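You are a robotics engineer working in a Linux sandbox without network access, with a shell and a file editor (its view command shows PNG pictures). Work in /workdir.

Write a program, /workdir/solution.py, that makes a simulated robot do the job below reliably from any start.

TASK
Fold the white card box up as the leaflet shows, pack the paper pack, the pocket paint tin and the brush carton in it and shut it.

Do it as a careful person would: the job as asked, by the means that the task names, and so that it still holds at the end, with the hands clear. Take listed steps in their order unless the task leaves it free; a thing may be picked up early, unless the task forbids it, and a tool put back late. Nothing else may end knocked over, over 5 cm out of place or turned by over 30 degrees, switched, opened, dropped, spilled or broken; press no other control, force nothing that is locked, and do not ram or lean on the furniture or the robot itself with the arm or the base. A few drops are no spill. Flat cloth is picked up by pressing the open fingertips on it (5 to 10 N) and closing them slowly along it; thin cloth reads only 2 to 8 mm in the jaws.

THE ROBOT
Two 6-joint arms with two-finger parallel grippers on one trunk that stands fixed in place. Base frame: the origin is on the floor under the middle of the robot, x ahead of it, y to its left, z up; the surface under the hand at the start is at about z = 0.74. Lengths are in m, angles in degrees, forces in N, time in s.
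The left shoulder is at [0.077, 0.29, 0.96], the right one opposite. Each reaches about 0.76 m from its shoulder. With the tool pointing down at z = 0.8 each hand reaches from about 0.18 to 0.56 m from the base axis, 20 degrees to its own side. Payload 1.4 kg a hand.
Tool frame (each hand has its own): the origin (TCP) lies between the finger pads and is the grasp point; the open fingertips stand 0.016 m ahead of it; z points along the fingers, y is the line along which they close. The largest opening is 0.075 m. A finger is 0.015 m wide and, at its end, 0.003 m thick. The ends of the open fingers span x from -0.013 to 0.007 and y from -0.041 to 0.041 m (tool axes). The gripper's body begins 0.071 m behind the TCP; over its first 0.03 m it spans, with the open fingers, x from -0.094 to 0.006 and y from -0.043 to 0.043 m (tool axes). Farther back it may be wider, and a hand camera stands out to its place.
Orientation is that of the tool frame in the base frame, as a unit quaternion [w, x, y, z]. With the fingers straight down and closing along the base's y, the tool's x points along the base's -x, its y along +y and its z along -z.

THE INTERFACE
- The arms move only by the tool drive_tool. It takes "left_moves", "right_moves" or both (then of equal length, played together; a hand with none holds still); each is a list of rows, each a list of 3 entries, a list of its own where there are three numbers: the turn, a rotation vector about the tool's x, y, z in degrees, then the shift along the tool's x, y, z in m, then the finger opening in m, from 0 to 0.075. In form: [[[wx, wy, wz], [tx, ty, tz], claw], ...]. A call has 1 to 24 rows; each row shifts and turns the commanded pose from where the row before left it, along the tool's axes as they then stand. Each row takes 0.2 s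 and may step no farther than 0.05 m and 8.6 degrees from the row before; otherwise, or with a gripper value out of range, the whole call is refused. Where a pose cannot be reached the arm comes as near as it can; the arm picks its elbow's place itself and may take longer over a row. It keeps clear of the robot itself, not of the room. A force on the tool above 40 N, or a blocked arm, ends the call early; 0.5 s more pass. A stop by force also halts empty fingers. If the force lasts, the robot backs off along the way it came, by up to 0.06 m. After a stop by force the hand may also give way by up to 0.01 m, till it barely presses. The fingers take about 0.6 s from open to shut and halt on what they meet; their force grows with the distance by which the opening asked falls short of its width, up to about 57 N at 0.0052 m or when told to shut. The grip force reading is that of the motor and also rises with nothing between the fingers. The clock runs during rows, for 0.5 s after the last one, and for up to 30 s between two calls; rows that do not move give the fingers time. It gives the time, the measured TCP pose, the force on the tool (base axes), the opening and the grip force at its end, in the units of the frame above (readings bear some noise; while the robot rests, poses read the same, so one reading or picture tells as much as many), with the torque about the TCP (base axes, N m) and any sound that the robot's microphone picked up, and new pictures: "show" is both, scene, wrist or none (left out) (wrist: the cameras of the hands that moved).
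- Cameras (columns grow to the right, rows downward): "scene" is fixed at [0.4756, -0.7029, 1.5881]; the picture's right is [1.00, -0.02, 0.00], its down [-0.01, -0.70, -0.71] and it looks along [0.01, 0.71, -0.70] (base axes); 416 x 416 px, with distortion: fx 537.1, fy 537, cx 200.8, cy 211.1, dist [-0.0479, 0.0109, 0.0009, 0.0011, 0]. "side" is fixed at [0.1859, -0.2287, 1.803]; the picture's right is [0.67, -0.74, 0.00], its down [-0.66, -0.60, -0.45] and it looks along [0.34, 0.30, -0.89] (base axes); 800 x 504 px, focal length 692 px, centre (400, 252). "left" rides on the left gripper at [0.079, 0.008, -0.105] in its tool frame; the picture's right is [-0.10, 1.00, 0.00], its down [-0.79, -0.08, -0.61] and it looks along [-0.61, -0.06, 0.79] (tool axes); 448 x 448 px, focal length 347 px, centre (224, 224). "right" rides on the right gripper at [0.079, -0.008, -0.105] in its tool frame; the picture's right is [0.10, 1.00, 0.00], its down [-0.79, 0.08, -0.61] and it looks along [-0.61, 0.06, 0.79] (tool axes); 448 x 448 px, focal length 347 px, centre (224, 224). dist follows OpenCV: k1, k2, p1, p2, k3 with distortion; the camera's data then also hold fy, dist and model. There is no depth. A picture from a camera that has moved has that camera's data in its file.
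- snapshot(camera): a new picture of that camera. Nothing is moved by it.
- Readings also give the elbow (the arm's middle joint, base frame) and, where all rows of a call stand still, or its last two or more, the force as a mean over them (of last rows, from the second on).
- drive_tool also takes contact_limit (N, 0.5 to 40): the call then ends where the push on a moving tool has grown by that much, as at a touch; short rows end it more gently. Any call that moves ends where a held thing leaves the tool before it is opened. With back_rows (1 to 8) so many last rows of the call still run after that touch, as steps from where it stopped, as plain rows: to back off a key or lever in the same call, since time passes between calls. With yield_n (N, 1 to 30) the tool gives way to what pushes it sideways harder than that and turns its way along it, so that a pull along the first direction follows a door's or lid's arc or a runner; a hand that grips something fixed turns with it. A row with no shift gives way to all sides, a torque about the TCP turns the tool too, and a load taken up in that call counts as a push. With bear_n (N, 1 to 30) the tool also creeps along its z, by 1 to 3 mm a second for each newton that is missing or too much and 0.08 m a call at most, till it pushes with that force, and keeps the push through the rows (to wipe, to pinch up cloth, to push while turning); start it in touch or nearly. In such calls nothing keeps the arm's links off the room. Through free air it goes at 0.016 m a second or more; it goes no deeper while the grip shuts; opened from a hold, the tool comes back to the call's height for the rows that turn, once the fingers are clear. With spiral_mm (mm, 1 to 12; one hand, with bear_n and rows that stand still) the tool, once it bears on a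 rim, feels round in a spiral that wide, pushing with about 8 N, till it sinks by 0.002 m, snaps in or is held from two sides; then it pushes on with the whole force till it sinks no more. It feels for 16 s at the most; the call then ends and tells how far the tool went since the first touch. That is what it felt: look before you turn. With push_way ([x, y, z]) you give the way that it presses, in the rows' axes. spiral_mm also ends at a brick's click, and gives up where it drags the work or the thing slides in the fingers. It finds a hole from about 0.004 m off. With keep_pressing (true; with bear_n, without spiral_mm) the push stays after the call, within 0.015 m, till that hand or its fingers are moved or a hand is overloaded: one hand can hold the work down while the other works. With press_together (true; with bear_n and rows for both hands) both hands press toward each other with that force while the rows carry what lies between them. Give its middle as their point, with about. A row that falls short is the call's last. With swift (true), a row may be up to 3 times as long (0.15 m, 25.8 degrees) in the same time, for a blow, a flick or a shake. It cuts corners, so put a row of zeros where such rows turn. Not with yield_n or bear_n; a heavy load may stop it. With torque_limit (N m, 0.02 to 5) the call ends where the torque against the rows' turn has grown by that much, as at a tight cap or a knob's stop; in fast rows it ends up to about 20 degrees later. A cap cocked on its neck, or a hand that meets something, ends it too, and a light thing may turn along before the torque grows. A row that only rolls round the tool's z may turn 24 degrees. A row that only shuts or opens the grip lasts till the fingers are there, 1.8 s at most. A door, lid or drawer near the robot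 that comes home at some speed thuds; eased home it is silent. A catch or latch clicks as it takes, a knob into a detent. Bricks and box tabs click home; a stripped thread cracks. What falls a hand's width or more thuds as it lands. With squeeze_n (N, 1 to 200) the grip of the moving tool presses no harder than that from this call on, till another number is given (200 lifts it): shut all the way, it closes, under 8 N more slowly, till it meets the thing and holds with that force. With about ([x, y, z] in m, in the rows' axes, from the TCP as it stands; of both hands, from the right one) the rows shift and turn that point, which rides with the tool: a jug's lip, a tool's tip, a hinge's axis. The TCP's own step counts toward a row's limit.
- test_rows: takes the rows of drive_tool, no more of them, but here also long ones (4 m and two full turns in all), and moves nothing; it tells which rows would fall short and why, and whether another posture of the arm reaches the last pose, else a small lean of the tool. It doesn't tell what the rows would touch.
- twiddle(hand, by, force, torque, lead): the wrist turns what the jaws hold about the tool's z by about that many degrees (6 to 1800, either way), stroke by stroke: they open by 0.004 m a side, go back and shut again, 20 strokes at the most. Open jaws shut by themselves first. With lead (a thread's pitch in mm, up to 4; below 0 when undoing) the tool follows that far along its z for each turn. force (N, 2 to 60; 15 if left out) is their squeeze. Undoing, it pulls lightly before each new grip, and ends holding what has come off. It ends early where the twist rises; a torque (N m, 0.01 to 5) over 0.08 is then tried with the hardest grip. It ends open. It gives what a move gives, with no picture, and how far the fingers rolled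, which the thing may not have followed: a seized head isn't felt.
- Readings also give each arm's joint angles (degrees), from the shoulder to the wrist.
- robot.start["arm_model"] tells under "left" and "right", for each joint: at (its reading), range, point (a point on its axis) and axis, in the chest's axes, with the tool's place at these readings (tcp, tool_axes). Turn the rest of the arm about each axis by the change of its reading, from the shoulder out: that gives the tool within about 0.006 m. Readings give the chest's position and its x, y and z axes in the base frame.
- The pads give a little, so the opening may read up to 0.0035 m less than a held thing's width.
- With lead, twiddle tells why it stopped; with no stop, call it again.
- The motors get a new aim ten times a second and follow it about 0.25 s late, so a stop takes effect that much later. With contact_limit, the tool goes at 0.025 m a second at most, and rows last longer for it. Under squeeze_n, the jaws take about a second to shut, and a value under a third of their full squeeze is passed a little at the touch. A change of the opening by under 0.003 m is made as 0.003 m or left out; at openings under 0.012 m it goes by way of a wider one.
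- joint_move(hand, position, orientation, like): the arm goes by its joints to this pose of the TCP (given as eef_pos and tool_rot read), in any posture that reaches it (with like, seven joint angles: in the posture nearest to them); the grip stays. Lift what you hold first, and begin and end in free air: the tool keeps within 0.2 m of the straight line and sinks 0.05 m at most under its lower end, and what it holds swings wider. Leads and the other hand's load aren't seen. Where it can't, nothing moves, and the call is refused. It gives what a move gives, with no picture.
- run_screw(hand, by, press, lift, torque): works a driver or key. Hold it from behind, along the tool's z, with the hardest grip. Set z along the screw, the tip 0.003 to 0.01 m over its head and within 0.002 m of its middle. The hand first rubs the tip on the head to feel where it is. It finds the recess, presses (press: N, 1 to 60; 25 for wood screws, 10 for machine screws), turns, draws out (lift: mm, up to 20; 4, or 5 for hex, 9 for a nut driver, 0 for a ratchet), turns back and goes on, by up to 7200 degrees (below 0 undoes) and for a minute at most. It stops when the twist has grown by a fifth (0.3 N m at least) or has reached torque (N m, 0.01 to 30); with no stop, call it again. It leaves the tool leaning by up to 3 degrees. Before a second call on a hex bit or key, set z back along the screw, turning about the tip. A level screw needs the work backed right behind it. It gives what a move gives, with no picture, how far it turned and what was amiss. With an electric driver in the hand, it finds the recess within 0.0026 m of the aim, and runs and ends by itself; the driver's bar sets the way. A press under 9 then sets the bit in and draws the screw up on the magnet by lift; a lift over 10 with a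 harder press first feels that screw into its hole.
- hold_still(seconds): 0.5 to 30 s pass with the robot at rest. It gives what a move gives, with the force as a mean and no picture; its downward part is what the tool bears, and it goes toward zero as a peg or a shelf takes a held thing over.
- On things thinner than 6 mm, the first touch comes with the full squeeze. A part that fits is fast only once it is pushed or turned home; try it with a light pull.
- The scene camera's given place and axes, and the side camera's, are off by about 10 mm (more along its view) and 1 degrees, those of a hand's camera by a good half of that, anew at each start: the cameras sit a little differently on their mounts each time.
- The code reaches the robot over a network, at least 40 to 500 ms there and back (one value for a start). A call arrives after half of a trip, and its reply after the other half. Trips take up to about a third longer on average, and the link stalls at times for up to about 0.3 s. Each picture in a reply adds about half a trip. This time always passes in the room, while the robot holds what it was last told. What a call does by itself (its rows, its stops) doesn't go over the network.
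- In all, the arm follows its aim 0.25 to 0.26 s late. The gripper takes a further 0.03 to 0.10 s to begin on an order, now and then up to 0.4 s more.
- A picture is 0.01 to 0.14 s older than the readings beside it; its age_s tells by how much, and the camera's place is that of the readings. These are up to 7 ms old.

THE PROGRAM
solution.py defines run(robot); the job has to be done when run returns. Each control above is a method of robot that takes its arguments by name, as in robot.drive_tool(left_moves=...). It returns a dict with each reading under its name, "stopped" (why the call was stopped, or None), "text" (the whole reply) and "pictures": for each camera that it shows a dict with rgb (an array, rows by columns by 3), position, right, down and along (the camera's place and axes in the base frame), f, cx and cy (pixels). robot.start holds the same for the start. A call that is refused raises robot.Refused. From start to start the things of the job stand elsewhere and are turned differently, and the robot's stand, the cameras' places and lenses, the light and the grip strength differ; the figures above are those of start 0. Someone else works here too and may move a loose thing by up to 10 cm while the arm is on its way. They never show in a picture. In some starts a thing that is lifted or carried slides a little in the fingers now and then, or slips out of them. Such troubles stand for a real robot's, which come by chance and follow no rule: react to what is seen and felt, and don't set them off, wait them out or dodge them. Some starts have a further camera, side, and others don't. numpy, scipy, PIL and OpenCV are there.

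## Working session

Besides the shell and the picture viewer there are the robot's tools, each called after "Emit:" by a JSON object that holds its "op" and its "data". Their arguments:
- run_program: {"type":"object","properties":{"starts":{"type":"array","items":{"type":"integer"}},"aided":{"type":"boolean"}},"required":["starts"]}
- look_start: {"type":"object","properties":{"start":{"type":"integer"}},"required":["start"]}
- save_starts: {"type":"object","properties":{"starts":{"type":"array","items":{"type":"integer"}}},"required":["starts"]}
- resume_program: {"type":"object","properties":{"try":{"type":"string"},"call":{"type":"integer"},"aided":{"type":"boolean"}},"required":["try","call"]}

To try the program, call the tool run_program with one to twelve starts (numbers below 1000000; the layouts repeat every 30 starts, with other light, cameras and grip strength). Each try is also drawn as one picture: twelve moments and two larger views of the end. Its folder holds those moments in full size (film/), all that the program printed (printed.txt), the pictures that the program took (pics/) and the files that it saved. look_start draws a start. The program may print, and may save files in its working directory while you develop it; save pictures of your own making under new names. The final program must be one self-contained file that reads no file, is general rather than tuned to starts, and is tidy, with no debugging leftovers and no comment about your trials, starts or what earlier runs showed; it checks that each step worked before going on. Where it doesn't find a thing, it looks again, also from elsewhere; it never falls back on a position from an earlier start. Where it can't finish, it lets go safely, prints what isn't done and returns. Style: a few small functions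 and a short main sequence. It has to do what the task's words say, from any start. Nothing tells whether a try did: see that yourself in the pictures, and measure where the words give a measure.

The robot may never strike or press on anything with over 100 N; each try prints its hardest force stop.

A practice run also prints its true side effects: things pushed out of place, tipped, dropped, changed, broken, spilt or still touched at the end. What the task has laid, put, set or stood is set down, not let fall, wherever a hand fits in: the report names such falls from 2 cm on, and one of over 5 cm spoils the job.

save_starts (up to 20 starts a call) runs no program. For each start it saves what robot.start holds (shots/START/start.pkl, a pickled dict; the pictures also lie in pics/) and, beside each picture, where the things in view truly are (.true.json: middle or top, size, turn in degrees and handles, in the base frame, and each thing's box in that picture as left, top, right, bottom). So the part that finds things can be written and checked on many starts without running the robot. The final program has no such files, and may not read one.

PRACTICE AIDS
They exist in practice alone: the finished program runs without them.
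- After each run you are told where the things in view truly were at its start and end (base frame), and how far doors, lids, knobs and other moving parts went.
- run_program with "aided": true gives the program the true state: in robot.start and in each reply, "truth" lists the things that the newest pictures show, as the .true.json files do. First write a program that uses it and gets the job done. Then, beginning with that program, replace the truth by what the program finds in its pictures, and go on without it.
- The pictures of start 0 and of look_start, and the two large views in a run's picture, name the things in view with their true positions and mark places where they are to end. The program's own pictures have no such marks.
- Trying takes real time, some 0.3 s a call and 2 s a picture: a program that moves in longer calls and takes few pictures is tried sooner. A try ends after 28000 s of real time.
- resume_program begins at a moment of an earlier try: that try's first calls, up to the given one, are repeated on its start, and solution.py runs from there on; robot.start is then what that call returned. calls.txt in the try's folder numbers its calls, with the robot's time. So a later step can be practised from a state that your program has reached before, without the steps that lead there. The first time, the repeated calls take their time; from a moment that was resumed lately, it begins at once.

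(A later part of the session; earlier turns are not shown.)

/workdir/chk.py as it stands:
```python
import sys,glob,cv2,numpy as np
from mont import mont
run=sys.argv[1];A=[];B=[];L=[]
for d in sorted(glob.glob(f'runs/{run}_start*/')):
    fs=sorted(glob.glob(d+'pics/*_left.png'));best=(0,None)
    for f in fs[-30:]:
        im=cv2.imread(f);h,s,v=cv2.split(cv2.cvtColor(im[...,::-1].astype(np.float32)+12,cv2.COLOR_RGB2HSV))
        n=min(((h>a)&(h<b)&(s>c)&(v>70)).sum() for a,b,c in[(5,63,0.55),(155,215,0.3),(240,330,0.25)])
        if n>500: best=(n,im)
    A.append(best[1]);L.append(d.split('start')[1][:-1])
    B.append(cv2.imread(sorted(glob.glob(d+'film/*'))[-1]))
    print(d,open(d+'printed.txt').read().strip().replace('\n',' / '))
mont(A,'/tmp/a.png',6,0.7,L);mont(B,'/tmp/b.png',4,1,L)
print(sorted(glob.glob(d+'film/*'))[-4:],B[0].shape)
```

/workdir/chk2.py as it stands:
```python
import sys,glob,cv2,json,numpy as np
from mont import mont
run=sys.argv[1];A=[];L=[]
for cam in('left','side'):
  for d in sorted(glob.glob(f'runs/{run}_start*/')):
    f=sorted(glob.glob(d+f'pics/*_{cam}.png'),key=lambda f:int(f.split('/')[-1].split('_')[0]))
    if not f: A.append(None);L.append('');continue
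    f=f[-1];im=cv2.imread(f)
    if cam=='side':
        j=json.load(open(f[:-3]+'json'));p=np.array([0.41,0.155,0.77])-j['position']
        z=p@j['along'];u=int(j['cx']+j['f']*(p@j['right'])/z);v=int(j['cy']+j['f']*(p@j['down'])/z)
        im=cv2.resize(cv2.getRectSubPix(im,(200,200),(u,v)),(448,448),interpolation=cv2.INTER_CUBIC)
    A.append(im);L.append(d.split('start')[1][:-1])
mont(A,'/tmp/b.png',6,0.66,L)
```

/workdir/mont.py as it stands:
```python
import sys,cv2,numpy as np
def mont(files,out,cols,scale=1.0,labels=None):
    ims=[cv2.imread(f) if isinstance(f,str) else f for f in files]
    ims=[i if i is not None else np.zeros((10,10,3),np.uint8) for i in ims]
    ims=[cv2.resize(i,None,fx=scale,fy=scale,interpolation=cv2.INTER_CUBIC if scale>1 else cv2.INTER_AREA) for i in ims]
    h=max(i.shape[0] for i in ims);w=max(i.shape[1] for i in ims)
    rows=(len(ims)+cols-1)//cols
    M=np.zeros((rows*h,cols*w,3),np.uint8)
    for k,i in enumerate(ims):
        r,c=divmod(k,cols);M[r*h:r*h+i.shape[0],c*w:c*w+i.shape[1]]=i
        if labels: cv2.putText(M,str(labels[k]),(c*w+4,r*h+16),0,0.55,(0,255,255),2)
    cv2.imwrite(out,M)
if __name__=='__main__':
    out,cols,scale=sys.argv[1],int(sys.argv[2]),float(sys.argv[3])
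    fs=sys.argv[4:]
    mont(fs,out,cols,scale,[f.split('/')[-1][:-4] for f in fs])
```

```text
truly, at the start (base frame, m): white card box middle [0.425, 0.239, 0.741], turned 24.0 degrees; paper pack middle [0.473, -0.033, 0.748], turned -101.0 degrees; white card box inside top [0.425, 0.24, 0.743], turned 24.0 degrees; pocket paint tin middle [0.459, -0.133, 0.749], turned -178.0 degrees; brush carton middle [0.588, -0.001, 0.748], turned 91.0 degrees; white card box left side middle [0.323, 0.193, 0.741], turned to 0.0 degrees (shut 90.0, open 0.0); white card box left front ear middle [0.365, 0.1, 0.741], turned to -0.0 degrees (shut 90.0, open 0.0); white card box left back ear middle [0.282, 0.286, 0.741], turned to 0.0 degrees (shut 90.0, open 0.0); white card box front wall middle [0.467, 0.146, 0.741], turned to -0.0 degrees (shut 90.0, open 0.0); white card box back wall middle [0.384, 0.332, 0.741], turned to -0.0 degrees (shut 90.0, open 0.0); white card box wall top middle [0.478, 0.12, 0.741], turned to -0.0 degrees (shut 90.0, open 0.0); white card box inner wall middle [0.49, 0.094, 0.741], turned to 0.0 degrees (shut 90.0, open 0.0); white card box right side middle [0.527, 0.284, 0.741], turned to -0.0 degrees (shut 90.0, open 0.0); white card box left lid wing middle [0.251, 0.381, 0.741], turned to 0.0 degrees (shut 90.0, open 0.0); white card box right front ear middle [0.569, 0.191, 0.741], turned to -0.0 degrees (shut 90.0, open 0.0); white card box lid middle [0.344, 0.42, 0.741], turned to 0.0 degrees (shut 90.0, open 0.0)
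truly, at the end (base frame, m): white card box middle [0.398, 0.155, 0.741], turned 3.0 degrees; paper pack middle [0.376, 0.192, 0.751], turned -177.0 degrees; white card box inside top [0.398, 0.157, 0.743], turned 3.0 degrees; pocket paint tin middle [0.38, 0.129, 0.752], turned -177.0 degrees; brush carton middle [0.448, 0.163, 0.751], turned -87.0 degrees; white card box left back ear middle [0.337, 0.226, 0.767], turned to 89.6 degrees (shut 90.0, open 0.0); brass thumb nut middle [0.319, 0.75, 0.746], turned -90.0 degrees; white card box back wall middle [0.395, 0.232, 0.767], turned to 88.5 degrees (shut 90.0, open 0.0); white card box left lid wing middle [0.316, 0.156, 0.769], turned to 87.9 degrees (shut 90.0, open 0.0); white card box left side middle [0.312, 0.151, 0.767], turned to 89.6 degrees (shut 90.0, open 0.0); white page block middle [0.484, 0.716, 0.801], turned 0.0 degrees; white card box right back ear middle [0.454, 0.231, 0.767], turned to 89.5 degrees (shut 90.0, open 0.0); white card box lid middle [0.398, 0.162, 0.788], turned to 94.1 degrees (shut 90.0, open 0.0)
truly, parts that move: white card box left side turns from 90 (shut) to 0 (open) degrees: 0 at the start, 0 to 138.5 on the way, 89.6 at the end; white card box left front ear turns from 90 (shut) to 0 (open) degrees: -0 at the start, -8.2 to 154.3 on the way, 89.6 at the end; white card box left back ear turns from 90 (shut) to 0 (open) degrees: 0 at the start, -8.2 to 160 on the way, 89.6 at the end; white card box front wall turns from 90 (shut) to 0 (open) degrees: -0 at the start, -0.9 to 92.1 on the way, 89.5 at the end; white card box back wall turns from 90 (shut) to 0 (open) degrees: -0 at the start, -1.2 to 90.5 on the way, 88.5 at the end; white card box wall top turns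 from 90 (shut) to 0 (open) degrees: -0 at the start, -0.1 to 93.1 on the way, 93.1 at the end; white card box inner wall turns from 90 (shut) to 0 (open) degrees: 0 at the start, 0 to 122.8 on the way, 87.4 at the end; white card box right side turns from 90 (shut) to 0 (open) degrees: -0 at the start, -0 to 139.5 on the way, 89.6 at the end
The box is folded, packed and shut.

start 370: the program ran to its end; ended at 1152 s after 614 calls; force stops 0; side effects: none; picture: runs/160_start370/film.png
truly, at the start (base frame, m): white card box middle [0.391, 0.192, 0.741], turned -25.0 degrees; paper pack middle [0.427, -0.098, 0.748], turned -151.0 degrees; white card box inside top [0.392, 0.194, 0.743], turned -25.0 degrees; pocket paint tin middle [0.3, -0.127, 0.749], turned -124.0 degrees; brush carton middle [0.561, -0.11, 0.748], turned 144.0 degrees; white card box left front ear middle [0.247, 0.146, 0.741], turned to -0.0 degrees (shut 90.0, open 0.0); white card box front wall middle [0.349, 0.1, 0.741], turned to -0.0 degrees (shut 90.0, open 0.0); white card box left side middle [0.29, 0.239, 0.741], turned to -0.0 degrees (shut 90.0, open 0.0); white card box wall top middle [0.337, 0.074, 0.741], turned to -0.0 degrees (shut 90.0, open 0.0); white card box inner wall middle [0.325, 0.049, 0.741], turned to 0.0 degrees (shut 90.0, open 0.0); white card box left back ear middle [0.333, 0.331, 0.741], turned to 0.0 degrees (shut 90.0, open 0.0); white card box right front ear middle [0.45, 0.052, 0.741], turned to -0.0 degrees (shut 90.0, open 0.0); white card box back wall middle [0.434, 0.285, 0.741], turned to -0.0 degrees (shut 90.0, open 0.0); white card box right side middle [0.493, 0.145, 0.741], turned to 0.0 degrees (shut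 90.0, open 0.0); white card box right back ear middle [0.535, 0.237, 0.741], turned to 0.0 degrees (shut 90.0, open 0.0); white card box left lid wing middle [0.384, 0.417, 0.741], turned to 0.0 degrees (shut 90.0, open 0.0)
truly, at the end (base frame, m): white card box middle [0.39, 0.175, 0.741], turned 1.0 degrees; paper pack middle [0.365, 0.21, 0.751], turned -179.0 degrees; pocket paint tin middle [0.368, 0.148, 0.752], turned -178.0 degrees; brush carton middle [0.439, 0.177, 0.751], turned 90.0 degrees; white card box left back ear middle [0.33, 0.247, 0.767], turned to 89.4 degrees (shut 90.0, open 0.0); white card box back wall middle [0.389, 0.252, 0.767], turned to 87.6 degrees (shut 90.0, open 0.0); white card box left side middle [0.303, 0.173, 0.767], turned to 89.7 degrees (shut 90.0, open 0.0); white page block middle [0.484, 0.666, 0.801], turned 0.0 degrees; white card box lid middle [0.39, 0.182, 0.789], turned to 94.5 degrees (shut 90.0, open 0.0); white card box right back ear middle [0.447, 0.249, 0.767], turned to 89.4 degrees (shut 90.0, open 0.0); blue divider middle [0.49, 0.711, 0.801], turned 0.0 degrees; slotted block middle [0.484, 0.71, 0.753], turned -90.0 degrees
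truly, parts that move: white card box left front ear turns from 90 (shut) to 0 (open) degrees: -0 at the start, -6.6 to 154.7 on the way, 89.6 at the end; white card box front wall turns from 90 (shut) to 0 (open) degrees: -0 at the start, -0.9 to 91 on the way, 89.5 at the end; white card box left side turns from 90 (shut) to 0 (open) degrees: -0 at the start, -0 to 137.7 on the way, 89.7 at the end; white card box wall top turns from 90 (shut) to 0 (open) degrees: -0 at the start, -0.1 to 93.4 on the way, 93.2 at the end; white card box inner wall turns from 90 (shut) to 0 (open) degrees: 0 at the start, 0 to 122.3 on the way, 87.1 at the end; white card box left back ear turns from 90 (shut) to 0 (open) degrees: 0 at the start, -6.5 to 159.6 on the way, 89.4 at the end; white card box right front ear turns from 90 (shut) to 0 (open) degrees: -0 at the start, -9.1 to 156.5 on the way, 89.6 at the end; white card box back wall turns from 90 (shut) to 0 (open) degrees: -0 at the start, -1.9 to 90.5 on the way, 87.6 at the end
The box is folded, packed and shut.

start 371: the program ran to its end; ended at 1209 s after 634 calls; force stops 0; side effects: none; picture: runs/160_start371/film.png
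truly, at the start (base frame, m): white card box middle [0.421, 0.152, 0.741], turned -10.0 degrees; paper pack middle [0.46, -0.205, 0.748], turned 109.0 degrees; white card box inside top [0.421, 0.154, 0.743], turned -10.0 degrees; pocket paint tin middle [0.306, -0.154, 0.749], turned -74.0 degrees; brush carton middle [0.62, -0.094, 0.748], turned 22.0 degrees; white card box left side middle [0.311, 0.171, 0.741], turned to 0.0 degrees (shut 90.0, open 0.0); white card box left back ear middle [0.328, 0.271, 0.741], turned to 0.0 degrees (shut 90.0, open 0.0); white card box back wall middle [0.438, 0.253, 0.741], turned to -0.0 degrees (shut 90.0, open 0.0); white card box inner wall middle [0.395, -0.004, 0.741], turned to 0.0 degrees (shut 90.0, open 0.0); white card box left front ear middle [0.294, 0.07, 0.741], turned to -0.0 degrees (shut 90.0, open 0.0); white card box front wall middle [0.404, 0.052, 0.741], turned to -0.0 degrees (shut 90.0, open 0.0); white card box wall top middle [0.399, 0.024, 0.741], turned to -0.0 degrees (shut 90.0, open 0.0); white card box left lid wing middle [0.355, 0.368, 0.741], turned to 0.0 degrees (shut 90.0, open 0.0); white card box lid middle [0.454, 0.348, 0.741], turned to 0.0 degrees (shut 90.0, open 0.0); white card box right side middle [0.531, 0.134, 0.741], turned to 0.0 degrees (shut 90.0, open 0.0); white card box right back ear middle [0.548, 0.234, 0.741], turned to 0.0 degrees (shut 90.0, open 0.0)
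truly, at the end (base frame, m): white card box middle [0.402, 0.156, 0.741], turned 0.0 degrees; pocket paint tin middle [0.379, 0.128, 0.752], turned 180.0 degrees; brush carton middle [0.453, 0.157, 0.751], turned -90.0 degrees; brass thumb nut middle [0.319, 0.65, 0.746], turned -90.0 degrees; brass thumb nut middle [0.319, 0.71, 0.746], turned -90.0 degrees; white card box left back ear middle [0.343, 0.229, 0.767], turned to 89.4 degrees (shut 90.0, open 0.0); white page block middle [0.484, 0.616, 0.801], turned 0.0 degrees; white card box back wall middle [0.402, 0.233, 0.767], turned to 87.6 degrees (shut 90.0, open 0.0); blue divider middle [0.49, 0.661, 0.801], turned 0.0 degrees; white card box left lid wing middle [0.32, 0.16, 0.769], turned to 88.7 degrees (shut 90.0, open 0.0); white card box left side middle [0.315, 0.155, 0.767], turned to 89.7 degrees (shut 90.0, open 0.0); brown page block middle [0.484, 0.704, 0.801], turned 0.0 degrees; slotted block middle [0.484, 0.66, 0.753], turned -90.0 degrees; white card box right back ear middle [0.46, 0.229, 0.767], turned to 89.4 degrees (shut 90.0, open 0.0); white card box lid middle [0.402, 0.163, 0.788], turned to 95.0 degrees (shut 90.0, open 0.0)
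truly, parts that move: white card box left side turns from 90 (shut) to 0 (open) degrees: 0 at the start, 0 to 136.3 on the way, 89.7 at the end; white card box left back ear turns from 90 (shut) to 0 (open) degrees: 0 at the start, -3.6 to 159.9 on the way, 89.4 at the end; white card box back wall turns from 90 (shut) to 0 (open) degrees: -0 at the start, -1.3 to 90.6 on the way, 87.6 at the end; white card box inner wall turns from 90 (shut) to 0 (open) degrees: 0 at the start, -0.5 to 124.2 on the way, 87.2 at the end; white card box left front ear turns from 90 (shut) to 0 (open) degrees: -0 at the start, -3.6 to 153.8 on the way, 89.6 at the end; white card box front wall turns from 90 (shut) to 0 (open) degrees: -0 at the start, -1.6 to 91 on the way, 89.5 at the end; white card box wall top turns from 90 (shut) to 0 (open) degrees: -0 at the start, -0.1 to 93.3 on the way, 93.3 at the end; white card box left lid wing turns from 90 (shut) to 0 (open) degrees: 0 at the start, 0 to 152.7 on the way, 88.7 at the end
The box is folded, packed and shut.
```

```bash
cd /workdir && cmp solution.py sol_160.py && echo same; python3 chk.py 160; python3 chk2.py 160; ls runs/160_start364 runs/160_start364/pics | head -80; cat runs/160_start364/printed.txt
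```

```text
same
runs/160_start360/ The box is folded, packed and shut.
runs/160_start361/ The box is folded, packed and shut.
runs/160_start362/ The box is folded, packed and shut.
runs/160_start363/ The box is folded, packed and shut.
runs/160_start364/ Trouble: the paint tin is not to be seen / Trouble: the paint tin is not to be seen / Trouble: the paint tin is not to be seen / Not done: make room for folding, fold the right side, fold the left side, fold the left back ear, fold the right back ear, fold the right front ear, fold the left front ear, crease the inner wall, roll in the front wall, fold the wings and flap, pack the paper pack, pack the paint tin, pack the brush carton, shut the box, press the front edge home
runs/160_start365/ The box is folded, packed and shut.
runs/160_start366/ The box is folded, packed and shut.
runs/160_start367/ The box is folded, packed and shut.
runs/160_start368/ The box is folded, packed and shut.
runs/160_start369/ The box is folded, packed and shut.
runs/160_start370/ The box is folded, packed and shut.
runs/160_start371/ The box is folded, packed and shut.
['runs/160_start371/film/08_725s.png', 'runs/160_start371/film/09_895s.png', 'runs/160_start371/film/10_1049s.png', 'runs/160_start371/film/11_1209s.png'] (400, 640, 3)
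runs/160_start364:
calls.txt
film
film.png
pics
printed.txt
solution.py

runs/160_start364/pics:
000_left.json
000_left.png
000_right.json
000_right.png
000_scene.json
000_scene.png
000_side.json
000_side.png
008_side.json
008_side.png
009_scene.json
009_scene.png
013_left.json
013_left.png
015_left.json
015_left.png
018_left.json
018_left.png
020_left.json
020_left.png
023_left.json
023_left.png
024_side.json
024_side.png
034_left.json
034_left.png
035_side.json
035_side.png
046_left.json
046_left.png
047_side.json
047_side.png
055_left.json
055_left.png
056_side.json
056_side.png
060_right.json
060_right.png
062_right.json
062_right.png
065_right.json
065_right.png
068_right.json
068_right.png
075_side.json
075_side.png
076_scene.json
076_scene.png
082_side.json
082_side.png
083_scene.json
083_scene.png
087_right.json
087_right.png
089_right.json
089_right.png
092_right.json
092_right.png
094_right.json
094_right.png
098_left.json
098_left.png
101_left.json
101_left.png
107_side.json
107_side.png
108_scene.json
108_scene.png
114_side.json
114_side.png
115_scene.json
Trouble: the paint tin is not to be seen
Trouble: the paint tin is not to be seen
Trouble: the paint tin is not to be seen
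Not done: make room for folding, fold the right side, fold the left side, fold the left back ear, fold the right back ear, fold the right front ear, fold the left front ear, crease the inner wall, roll in the front wall, fold the wings and flap, pack the paper pack, pack the paint tin, pack the brush carton, shut the box, press the front edge home
```

View /tmp/a.png

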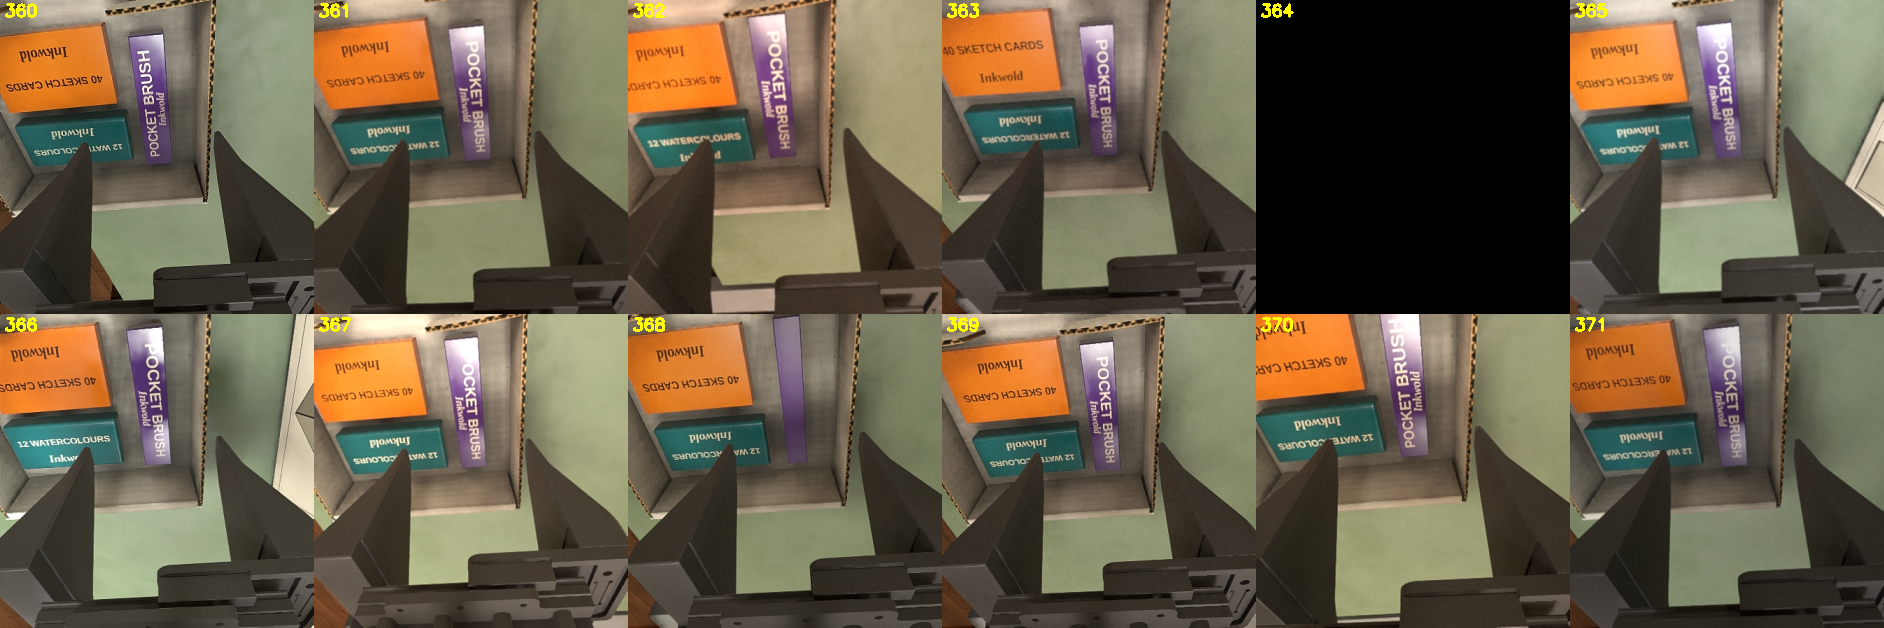

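View /tmp/b.png

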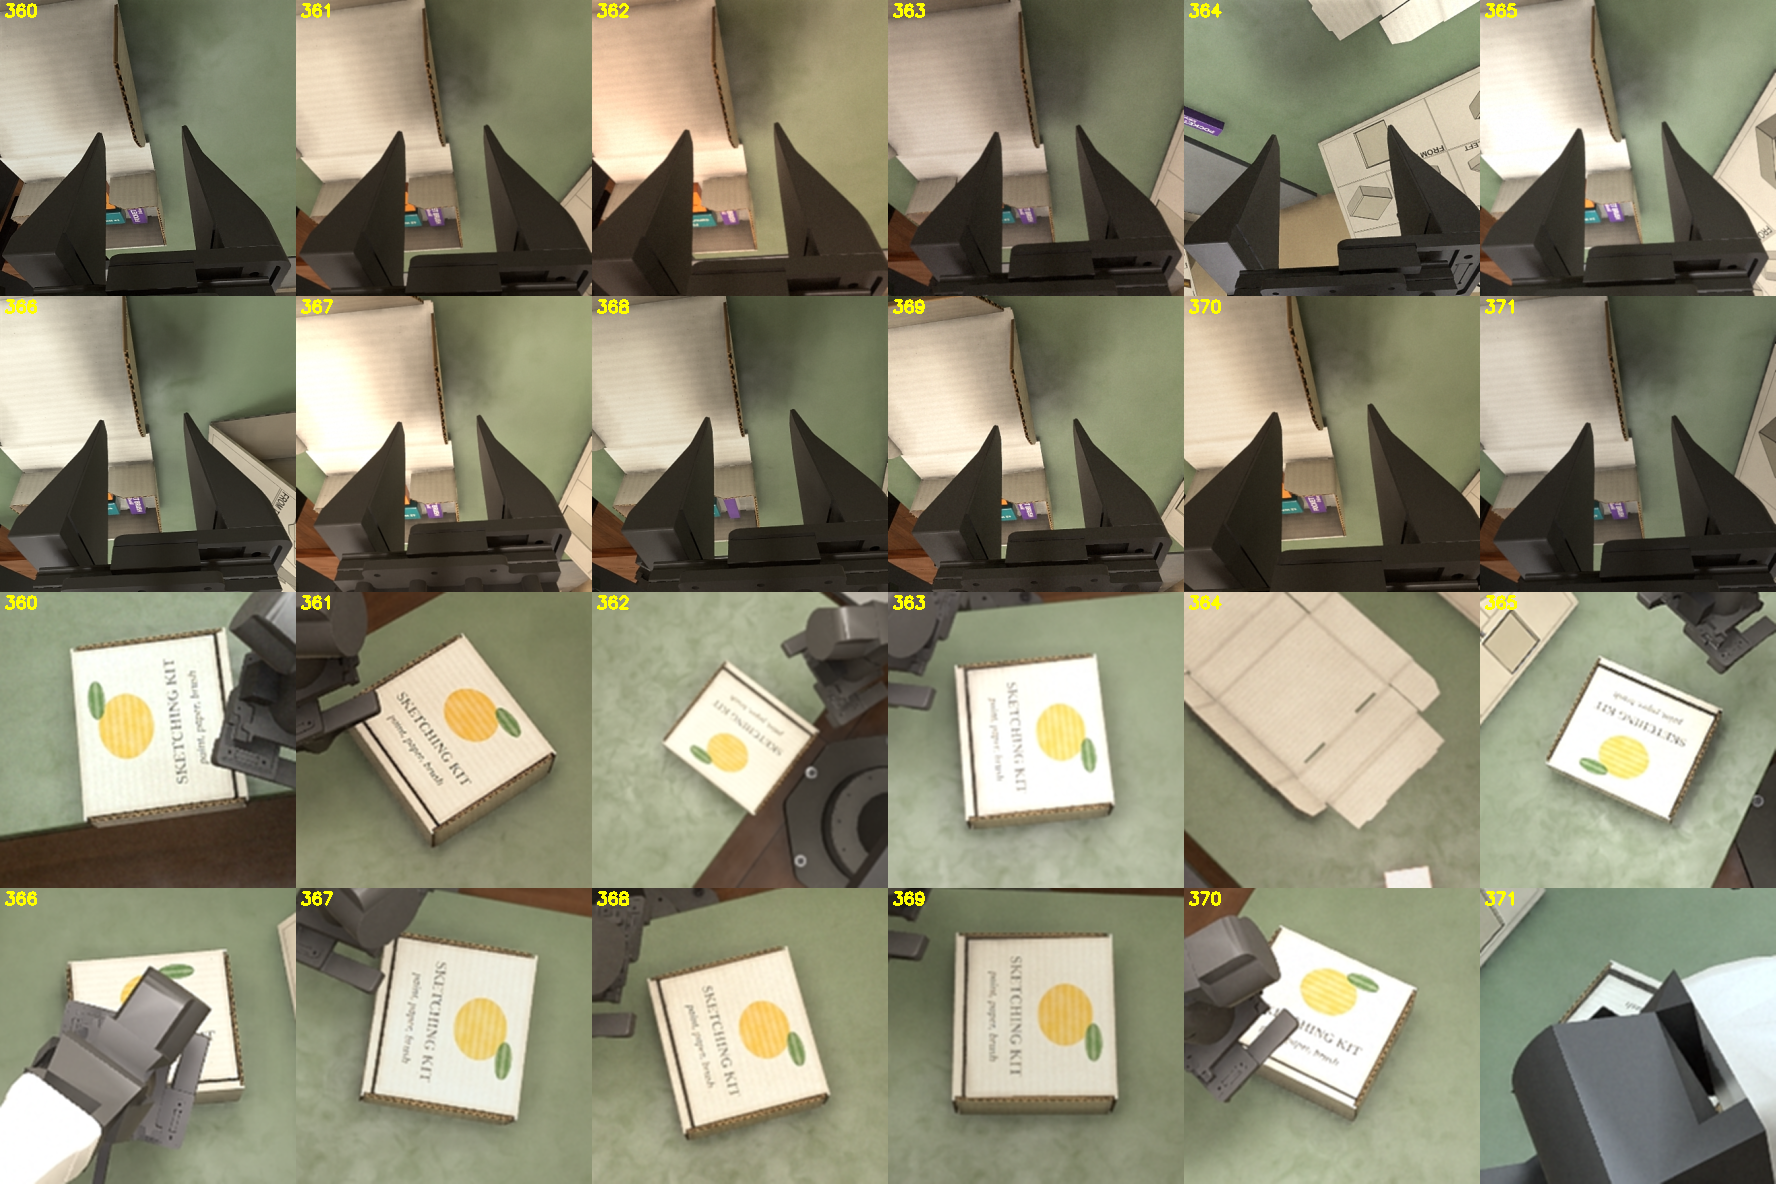

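```bash
cd /workdir && ls runs/160_start364/pics/*.png | tail -n +28 | xargs -n1 basename | tr '\n' ' '; cat c_item.py
```

```text
089_right.png 092_right.png 094_right.png 098_left.png 101_left.png 107_side.png 108_scene.png 114_side.png 115_scene.png 119_right.png 121_right.png 124_right.png 126_right.png 130_left.png 132_left.png 140_side.png 141_scene.png 146_side.png 147_scene.png 150_right.png 153_right.png 155_right.png 157_right.png 161_left.png 163_left.png 169_side.png 170_scene.png 173_right.png 176_right.png 178_right.png 180_right.png 184_left.png 186_left.png 194_side.png 195_scene.png 200_side.png 201_scene.png 204_right.png 206_right.png 209_right.png 211_right.png 214_left.png 216_left.png 222_side.png 223_scene.png 226_right.png 228_right.png 231_right.png 233_right.png 236_left.png 238_left.png from c_roll import *

# ---------------------------------------------------------------- the things to pack

GRASP, HOVER = 0.005, 0.078              # heights of the fingertips when they take a thing, and when they look at it


def above(point, height):
    return np.r_[point[:2], TABLE + height]


def before(item, R):
    """Where the fingertips hover to point at an item."""
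    return above(item.centre - HOVER * R[:, 2], HOVER)


def reaches(arm, tip, R):
    """Whether an arm gets to a pose without stretching out."""
    q = arm.posture(tip, R)
    return q is not None and q[2] > 34


def grasp(arm, item, leans):
    """Turn and lean at which a hand reaches an item with its jaws across it, or None."""
    ahead = azimuth(item.centre - arm.points[0])
    blade = ahead + wrap(2 * (item.yaw - ahead)) / 2
    for lean in (-12,) if item.centre[0] < 0.29 else leans:
        R = tool(blade, lean, blade)
        if all(reaches(arm, tip, R) for tip in (above(item.centre, 0), before(item, R))):
            return R, lean
    return None


def towing(arm, item):
    """Where a leaning finger rests on a far item's near end or hooks over its far edge, and the hand's turn."""
    axes = yaw(item.yaw)
    along, across, _ = axes.T @ unit((item.centre - arm.points[0]) * [1, 1, 0])
    easy = [(lean, 0.025, 0.02) for lean in (24, 31, 38, 45)]
    stretched = [(lean, item.size[0] / 2 - 0.018, 0.0) for lean in range(45, 67, 3)]      # a flatter finger has less grip
    for lean, nearer, spare in easy + stretched:
        point = above(item.centre + axes @ [-nearer * along ** 3, 0.019 * across, 0], item.size[2])
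        ahead = azimuth(point - arm.points[0])
        R = tool(ahead - 90, lean, ahead)
        if reaches(arm, point + spare * R[:, 2], R):
            break
    return point, R


def sightings(bot, item):
    """Look for an item from ever more places, pausing whenever there is a place to try."""
    if item.centre is not None:
        yield
    for picture in itertools.chain(bot.overview(), bot.lookouts(("right", "left"))):
        if item.find(picture):
            yield


def hover(bot, item, arms):
    """Bring the first hand that reaches an item over it; gives the hand and its grasp, or None for towing."""
    holds = [(arm, grasp(arm, item, (0, 15, 30) if arm is bot.right else (0,))) for arm in arms]
    arm, hold = next((pair for pair in holds if pair[1]), holds[-1])
    bot.park(bot.left if arm is bot.right else bot.right)
    if hold:
        bot.travel(arm, before(item, hold[0]), hold[0], OPEN, HOVER)
    else:
        point, R = towing(arm, item)
        bot.travel(arm, point - 0.09 * R[:, 2], R, OPEN, HOVER)
    return arm, hold


def find_item(bot, item, arms):
    """Hover right over an item, seeing it clearly; gives the hand and its grasp."""
    for _ in sightings(bot, item):
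        with contextlib.suppress(Failed):
            for _ in range(4):
                (arm, hold), centre, angle = hover(bot, item, arms), item.centre, item.yaw
                clear = item.find(bot.picture(arm.name), centre - 0.19, centre + 0.19)
                dev.item(bot, item, clear)
                turned = wrap(2 * (item.yaw - angle)) / 2
                if np.linalg.norm(item.centre - centre) < 0.009 and abs(turned) < 5:
                    if clear > 0.95:
                        return arm, hold and (yaw(turned) @ hold[0], hold[1])
                    break
    item.centre = None
    raise Failed(f"the {item.name} is not to be seen")


def room(bot, item, points):
    """How far some points are from the box, the other items and the gap between the tables."""
    others = [other.outline() for other in bot.items if other is not item and other.centre is not None]
    taken = np.concatenate([bot.box.surface()[::3], bot.gap, *others])
    return np.linalg.norm(np.array(points)[:, None, :2] - taken[:, :2], axis=2).min()


def free_spot(bot, item, spots, R):
    """The first of some spots where an item has room and the right hand can set it down and leave."""
    def merit(tip):
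        return sum(reaches(bot.right, tip - back * R[:, 2], R) for back in (0, HOVER)), min(room(bot, item, [tip]), 0.075)

    return max((above(spot, GRASP - 0.001) for spot in spots), key=merit), R


def tow(bot, arm, item):
    """Draw an item nearer with the shut fingers."""
    point, R = towing(arm, item)
    out = (item.centre - arm.points[0]) * [1, 1, 0]
    length = np.clip(np.linalg.norm(out) - 0.47, 0.05, 0.2)
    ways = [length * yaw(angle)[:, 0] for angle in (180, 165, 195, 150, 210, 135, 225, 245, 265)]
    ways = [way for way in ways if (item.centre + way)[0] > 0.38 and np.linalg.norm(out + way) < np.linalg.norm(out) - 0.3 * length]
    way = max(ways or [-length * unit(out)],
              key=lambda way: min(room(bot, item, np.linspace(item.centre + 0.4 * way, item.centre + way, 6)), 0.06))
    bot.follow({arm: [(point - 0.09 * R[:, 2], R, 0.0)] * 3 + [(point - 0.015 * R[:, 2],)]}, step=0.02)
    bot.follow({arm: [(point,), (point, R, None, wrench(-6 * UP))]}, step=0.006)
    dev.status(bot, 'on item', [arm])
    point, down = (point, 8) if arm.pose[0][2] > TABLE + 0.007 else (above(point, 0.007), 1)
    bot.follow({arm: [(tip, R, None, wrench(2 * unit(way) - down * UP)) for tip in (point, point + way)]}, step=0.012)
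    dev.status(bot, 'towed', [arm])
    item.centre = item.centre + (arm.pose[0] - point) * [1, 1, 0]
    bot.retreat(arm, [(None, None, None, FREE), (above(arm.goal[0], 0.035),), (above(arm.goal[0] - 0.04 * R[:, 2], HOVER),)])


def lay_flat(bot, arm, item):
    """Tip over an item that stands on its edge between the jaws."""
    tip, R = arm.goal
    inward = above((0.42, -0.08), 0) - tip
    way = max(R[:, 1], -R[:, 1], key=lambda way: (min(room(bot, item, [tip + 0.04 * way]), 0.03), way @ inward))
    top = tip + (0.8 * item.size[1] - GRASP) * UP
    bot.follow({arm: [(tip, R, OPEN)] * 4 + [(top,), (top + (OPEN / 2 + 0.35 * item.size[1]) * way,)]}, step=0.006)
    dev.status(bot, 'tipped', [arm])


def pick(bot, arm, item, R):
    """Take an item gently across its width; False if the jaws do not hold it."""
    opening = min(item.size[1] + 0.022, OPEN)
    bot.follow({arm: [(before(item, R), R, opening), (above(item.centre, GRASP),), (above(item.centre, -0.002),)]}, step=0.015)
    floor = arm.pose[0][2] - TABLE
    dev.say('floor', round(1000 * floor, 1))
    if floor < 0.01:
        bot.move(arm, above(item.centre, floor + GRASP + 0.001))
        for _ in range(3):
            bot.follow({arm: [(None, None, 0.0)] * 7}, squeeze_n=10)
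            if arm.grip > 4:
                break
    elif floor < 0.028:                      # a finger rests on a neighbour, which it can shove away
        aside = min(0.02 * R[:, 1], -0.02 * R[:, 1], key=lambda way: room(bot, item, [item.centre + 2 * way]))
        bot.move(arm, arm.goal[0] + aside, push=wrench(3 * unit(aside)), step=0.005)
    dev.status(bot, 'picked gf%.0f' % arm.grip, [arm])
    if -0.011 < arm.width - item.size[1] < 0.004:
        return True
    if abs(arm.width - item.size[2]) < 0.004:
        lay_flat(bot, arm, item)
    bot.retreat(arm, [(None, None, opening)] * 4 + [(before(item, R),)])
    return False


def set_down(bot, arm, item, tip, R):
    """Carry the held item low over the table, set it down and let go."""
    height = max(arm.goal[0][2] - TABLE, 0.036)
    if bot.follow({arm: [(above(arm.goal[0], height),), (above(tip, height), R)]}, step=0.02, holding=True):
        bot.move(arm, tip, step=0.01, holding=True)
    dev.status(bot, 'set down', [arm])
    release(bot, arm, item)


def release(bot, arm, item):
    tip, R = arm.pose
    item.centre, item.yaw = above(tip, item.size[2] / 2), azimuth(R[:, 0])
    bot.follow({arm: [(None, None, item.size[1] + 0.007)] * 5})
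    bot.retreat(arm, [(above(arm.goal[0], 0.025),)] * int(tip[2] < TABLE + 0.02) + [(before(item, R),)])


def stow(bot, arm, item):
    """Set the held item into its place in the box, or back where it was if the box is not there."""
    def slot(height):
        return bot.box.at(*item.slot[:2], 1000 * height), bot.box.axes @ tool(item.slot[2])

    start = arm.goal
    try:
        if not bot.follow({arm: [(above(start[0], HOVER),), slot(HOVER)]}, step=0.02, holding=True):
            return release(bot, arm, item)
        bot.survey(arm)
        slid = item.slide(bot.picture(arm.name), arm.pose[0], arm.pose[1][:, 0])
        dev.status(bot, 'slid %.0f' % (1000 * slid), [arm])
        slid -= np.clip(slid, -0.005, 0.005)
        tip, R = slot(GRASP + CARD - 0.001)
        set_down(bot, arm, item, tip - slid * R[:, 0], R)
    except Failed:
        set_down(bot, arm, item, *start)
        raise


def shift(bot, item, arms, spots, done):
    """Move an item until it is where it is wanted: the right hand to a free spot, the left hand into the box."""
    for _ in range(10):
        arm, hold = find_item(bot, item, arms)
        if done():
            return
        if not hold:
            tow(bot, arm, item)
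        elif not pick(bot, arm, item, hold[0]):
            continue
        elif arm is bot.left:
            stow(bot, arm, item)
        else:
            set_down(bot, arm, item, *free_spot(bot, item, spots, tool(0, hold[1])))
    raise Failed(f"the {item.name} does not get to its place")


def make_room(bot):
    """Take the items off the part of the table where the box is to be folded."""
    def clear(item):
        return item.outline()[:, 1].max() < bot.place[1] / 1000 - 0.225 or item.outline()[:, 0].min() > 0.59

    spots = [(x, y) for y in np.linspace(-0.1, -0.34, 7) for x in (0.5, 0.45, 0.4)]
    for item in bot.items:
        if item.centre is None:
            next(sightings(bot, item), None)
    for item in sorted(bot.items, key=lambda item: 0 if item.centre is None else item.centre[0]):
        if item.centre is None or not clear(item):
            shift(bot, item, [bot.right], spots, lambda: clear(item))
    bot.park(bot.right)


def pack(bot, item):
    """Bring an item in front of the box with the right hand, and into it with the left."""
    def inside():
        corners = np.array([bot.box.local(corner) for corner in item.outline()])
        return np.all(np.abs(corners[:, :2] - [0, 5]) < [81, 71])

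    shift(bot, item, bot.arms, [(0.4, 0.02), (0.39, -0.01), (0.44, 0.03), (0.36, -0.02)], inside)
```

```bash
cd /workdir && P=runs/160_start364/pics; python3 mont.py /tmp/a.png 4 1 $P/000_scene.png $P/000_right.png $P/076_scene.png $P/083_scene.png $P/087_right.png $P/089_right.png $P/092_right.png $P/094_right.png $P/098_left.png $P/101_left.png $P/068_right.png $P/060_right.png; python3 mont.py /tmp/b.png 2 1 $P/000_side.png $P/008_side.png $P/075_side.png $P/082_side.png; grep -n "class Item" -A110 c_see.py
```

```text
348:class Item:
349-    """One of the coloured blocks that go into the box."""
350-
351-    def __init__(self, name, size, hues, slot):
352-        self.name, self.size, self.hues, self.slot = name, np.array(size) / 1000, hues, slot
353-        self.centre, self.yaw = None, 0.0
354-
355-    def outline(self):
356-        """The corners of its footprint, and the points between them."""
357-        return self.centre + np.array(list(itertools.product((-0.5, 0, 0.5), (-0.5, 0.5), (0,)))) * self.size @ yaw(self.yaw).T
358-
359-    def evidence(self, view, seen):
360-        """Where a view has the item's colour, where it has another one rather than glare, and how its edges run."""
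361-        hue, saturation, value = cv2.split(cv2.cvtColor(np.exp(view), cv2.COLOR_RGB2HSV))
362-        first, last, pale = self.hues
363-        last = last + 21 * ((value > 252) & (saturation > pale + 0.12))     # overexposure shifts a strong colour's hue
364-        value /= np.percentile(value[seen], 60)
365-        own = (hue > first) & (hue < last) & (saturation > pale) & (value > 2 * pale)
366-        other = ~own & ((saturation > pale + 0.05) | (value < 1.0))
367-        x, y = [cv2.Sobel(cv2.GaussianBlur(view, (0, 0), 0.9), -1, *order) / 8 for order in ((0, 1), (1, 0))]
368-        size = np.maximum((x * x + y * y).sum(2), 0.01)
369-        layers = np.dstack([own, other, (x * x - y * y).sum(2) / size, (2 * x * y).sum(2) / size])
370-        return (layers * cv2.erode(seen.astype(np.uint8), None)[..., None]).astype(np.float32)
371-
372-    @staticmethod
373-    def patterns(size, angle, cell):
374-        """Weights for the evidence: over a block's top, and for all that speaks for it lying there."""
375-        steps = np.arange(-34, 35) * cell
376-        beyond = np.abs(np.dstack(np.meshgrid(steps, steps, indexing="ij")) @ yaw(angle)[:2, :2]) - size[:2] / 2
377-        inside, ring, edge = [weights / weights.sum() for weights in (
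378-            beyond.max(2) < 0, np.abs(beyond.max(2) - 0.008) < 0.004, np.maximum(1 - np.abs(beyond.max(2)) / cell, 0))]
379-        edge = (edge * (1 - 2 * beyond.argmax(2)))[..., None] * sideways(2 * angle)
380-        return np.float32(inside), np.float32(np.dstack([-0.7 * ring, -inside, edge]))
381-
382-    def slide(self, picture, tip, along):
383-        """How far the held item's middle is from the fingertips along the jaws; 0 if its ends are not seen."""
384-        grid, view, seen = picture.from_above(tip - 0.1, tip + 0.1, tip[2] + self.size[2] - 0.006, 0.002)
385-        x, y = (grid - tip) @ along, (grid - tip) @ cross(UP, along)
386-        own = x[(cv2.medianBlur(self.evidence(view, seen)[..., 0], 3) > 0) & (np.abs(y) < self.size[1] / 2)]
387-        self.ends = (own.min(), own.max()) if len(own) else (0, 0)  # dev
388-        return (own.min() + own.max()) / 2 if len(own) and abs(np.ptp(own) - self.size[0]) < 0.015 else 0.0
389-
390-    def best_match(self, picture, low, high, size):
391-        """Score, yaw and centre of the likeliest block of this colour and a size between two corners."""
392-        cell, best = 0.002, (0,)
393-        grid, view, seen = picture.from_above(low, high, TABLE + size[2], cell)
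394-        evidence = self.evidence(view, seen) if seen.any() else None
395-        for angle in range(0, 180, 3) if seen.any() else ():
396-            inside, pattern = self.patterns(size, angle, cell)
397-            score = np.sqrt(np.abs(cv2.matchTemplate(evidence[..., 0], inside, cv2.TM_CCORR)))
398-            score += cv2.matchTemplate(evidence, pattern, cv2.TM_CCORR)
399-            i, j = np.unravel_index(score.argmax(), score.shape)
400-            best = max(best, (score[i, j], angle, *grid[i + 34, j + 34] - size[2] / 2 * UP))
401-        return best
402-
403-    def find(self, picture, low=(0.14, -0.45), high=(0.88, 0.55)):
404-        """Look for the item, lying flat or else on its edge; gives how clearly it is seen, or 0."""
405-        for size, least in ((self.size, 0.75), (self.size[[0, 2, 1]], 0.95)):
406-            score, *pose = self.best_match(picture, low, high, size)
407-            self.score = score  # dev
408-            if score > least:
409-                self.yaw, self.centre = pose[0], np.array(pose[1:])
410-                return score
411-        return 0.0
```

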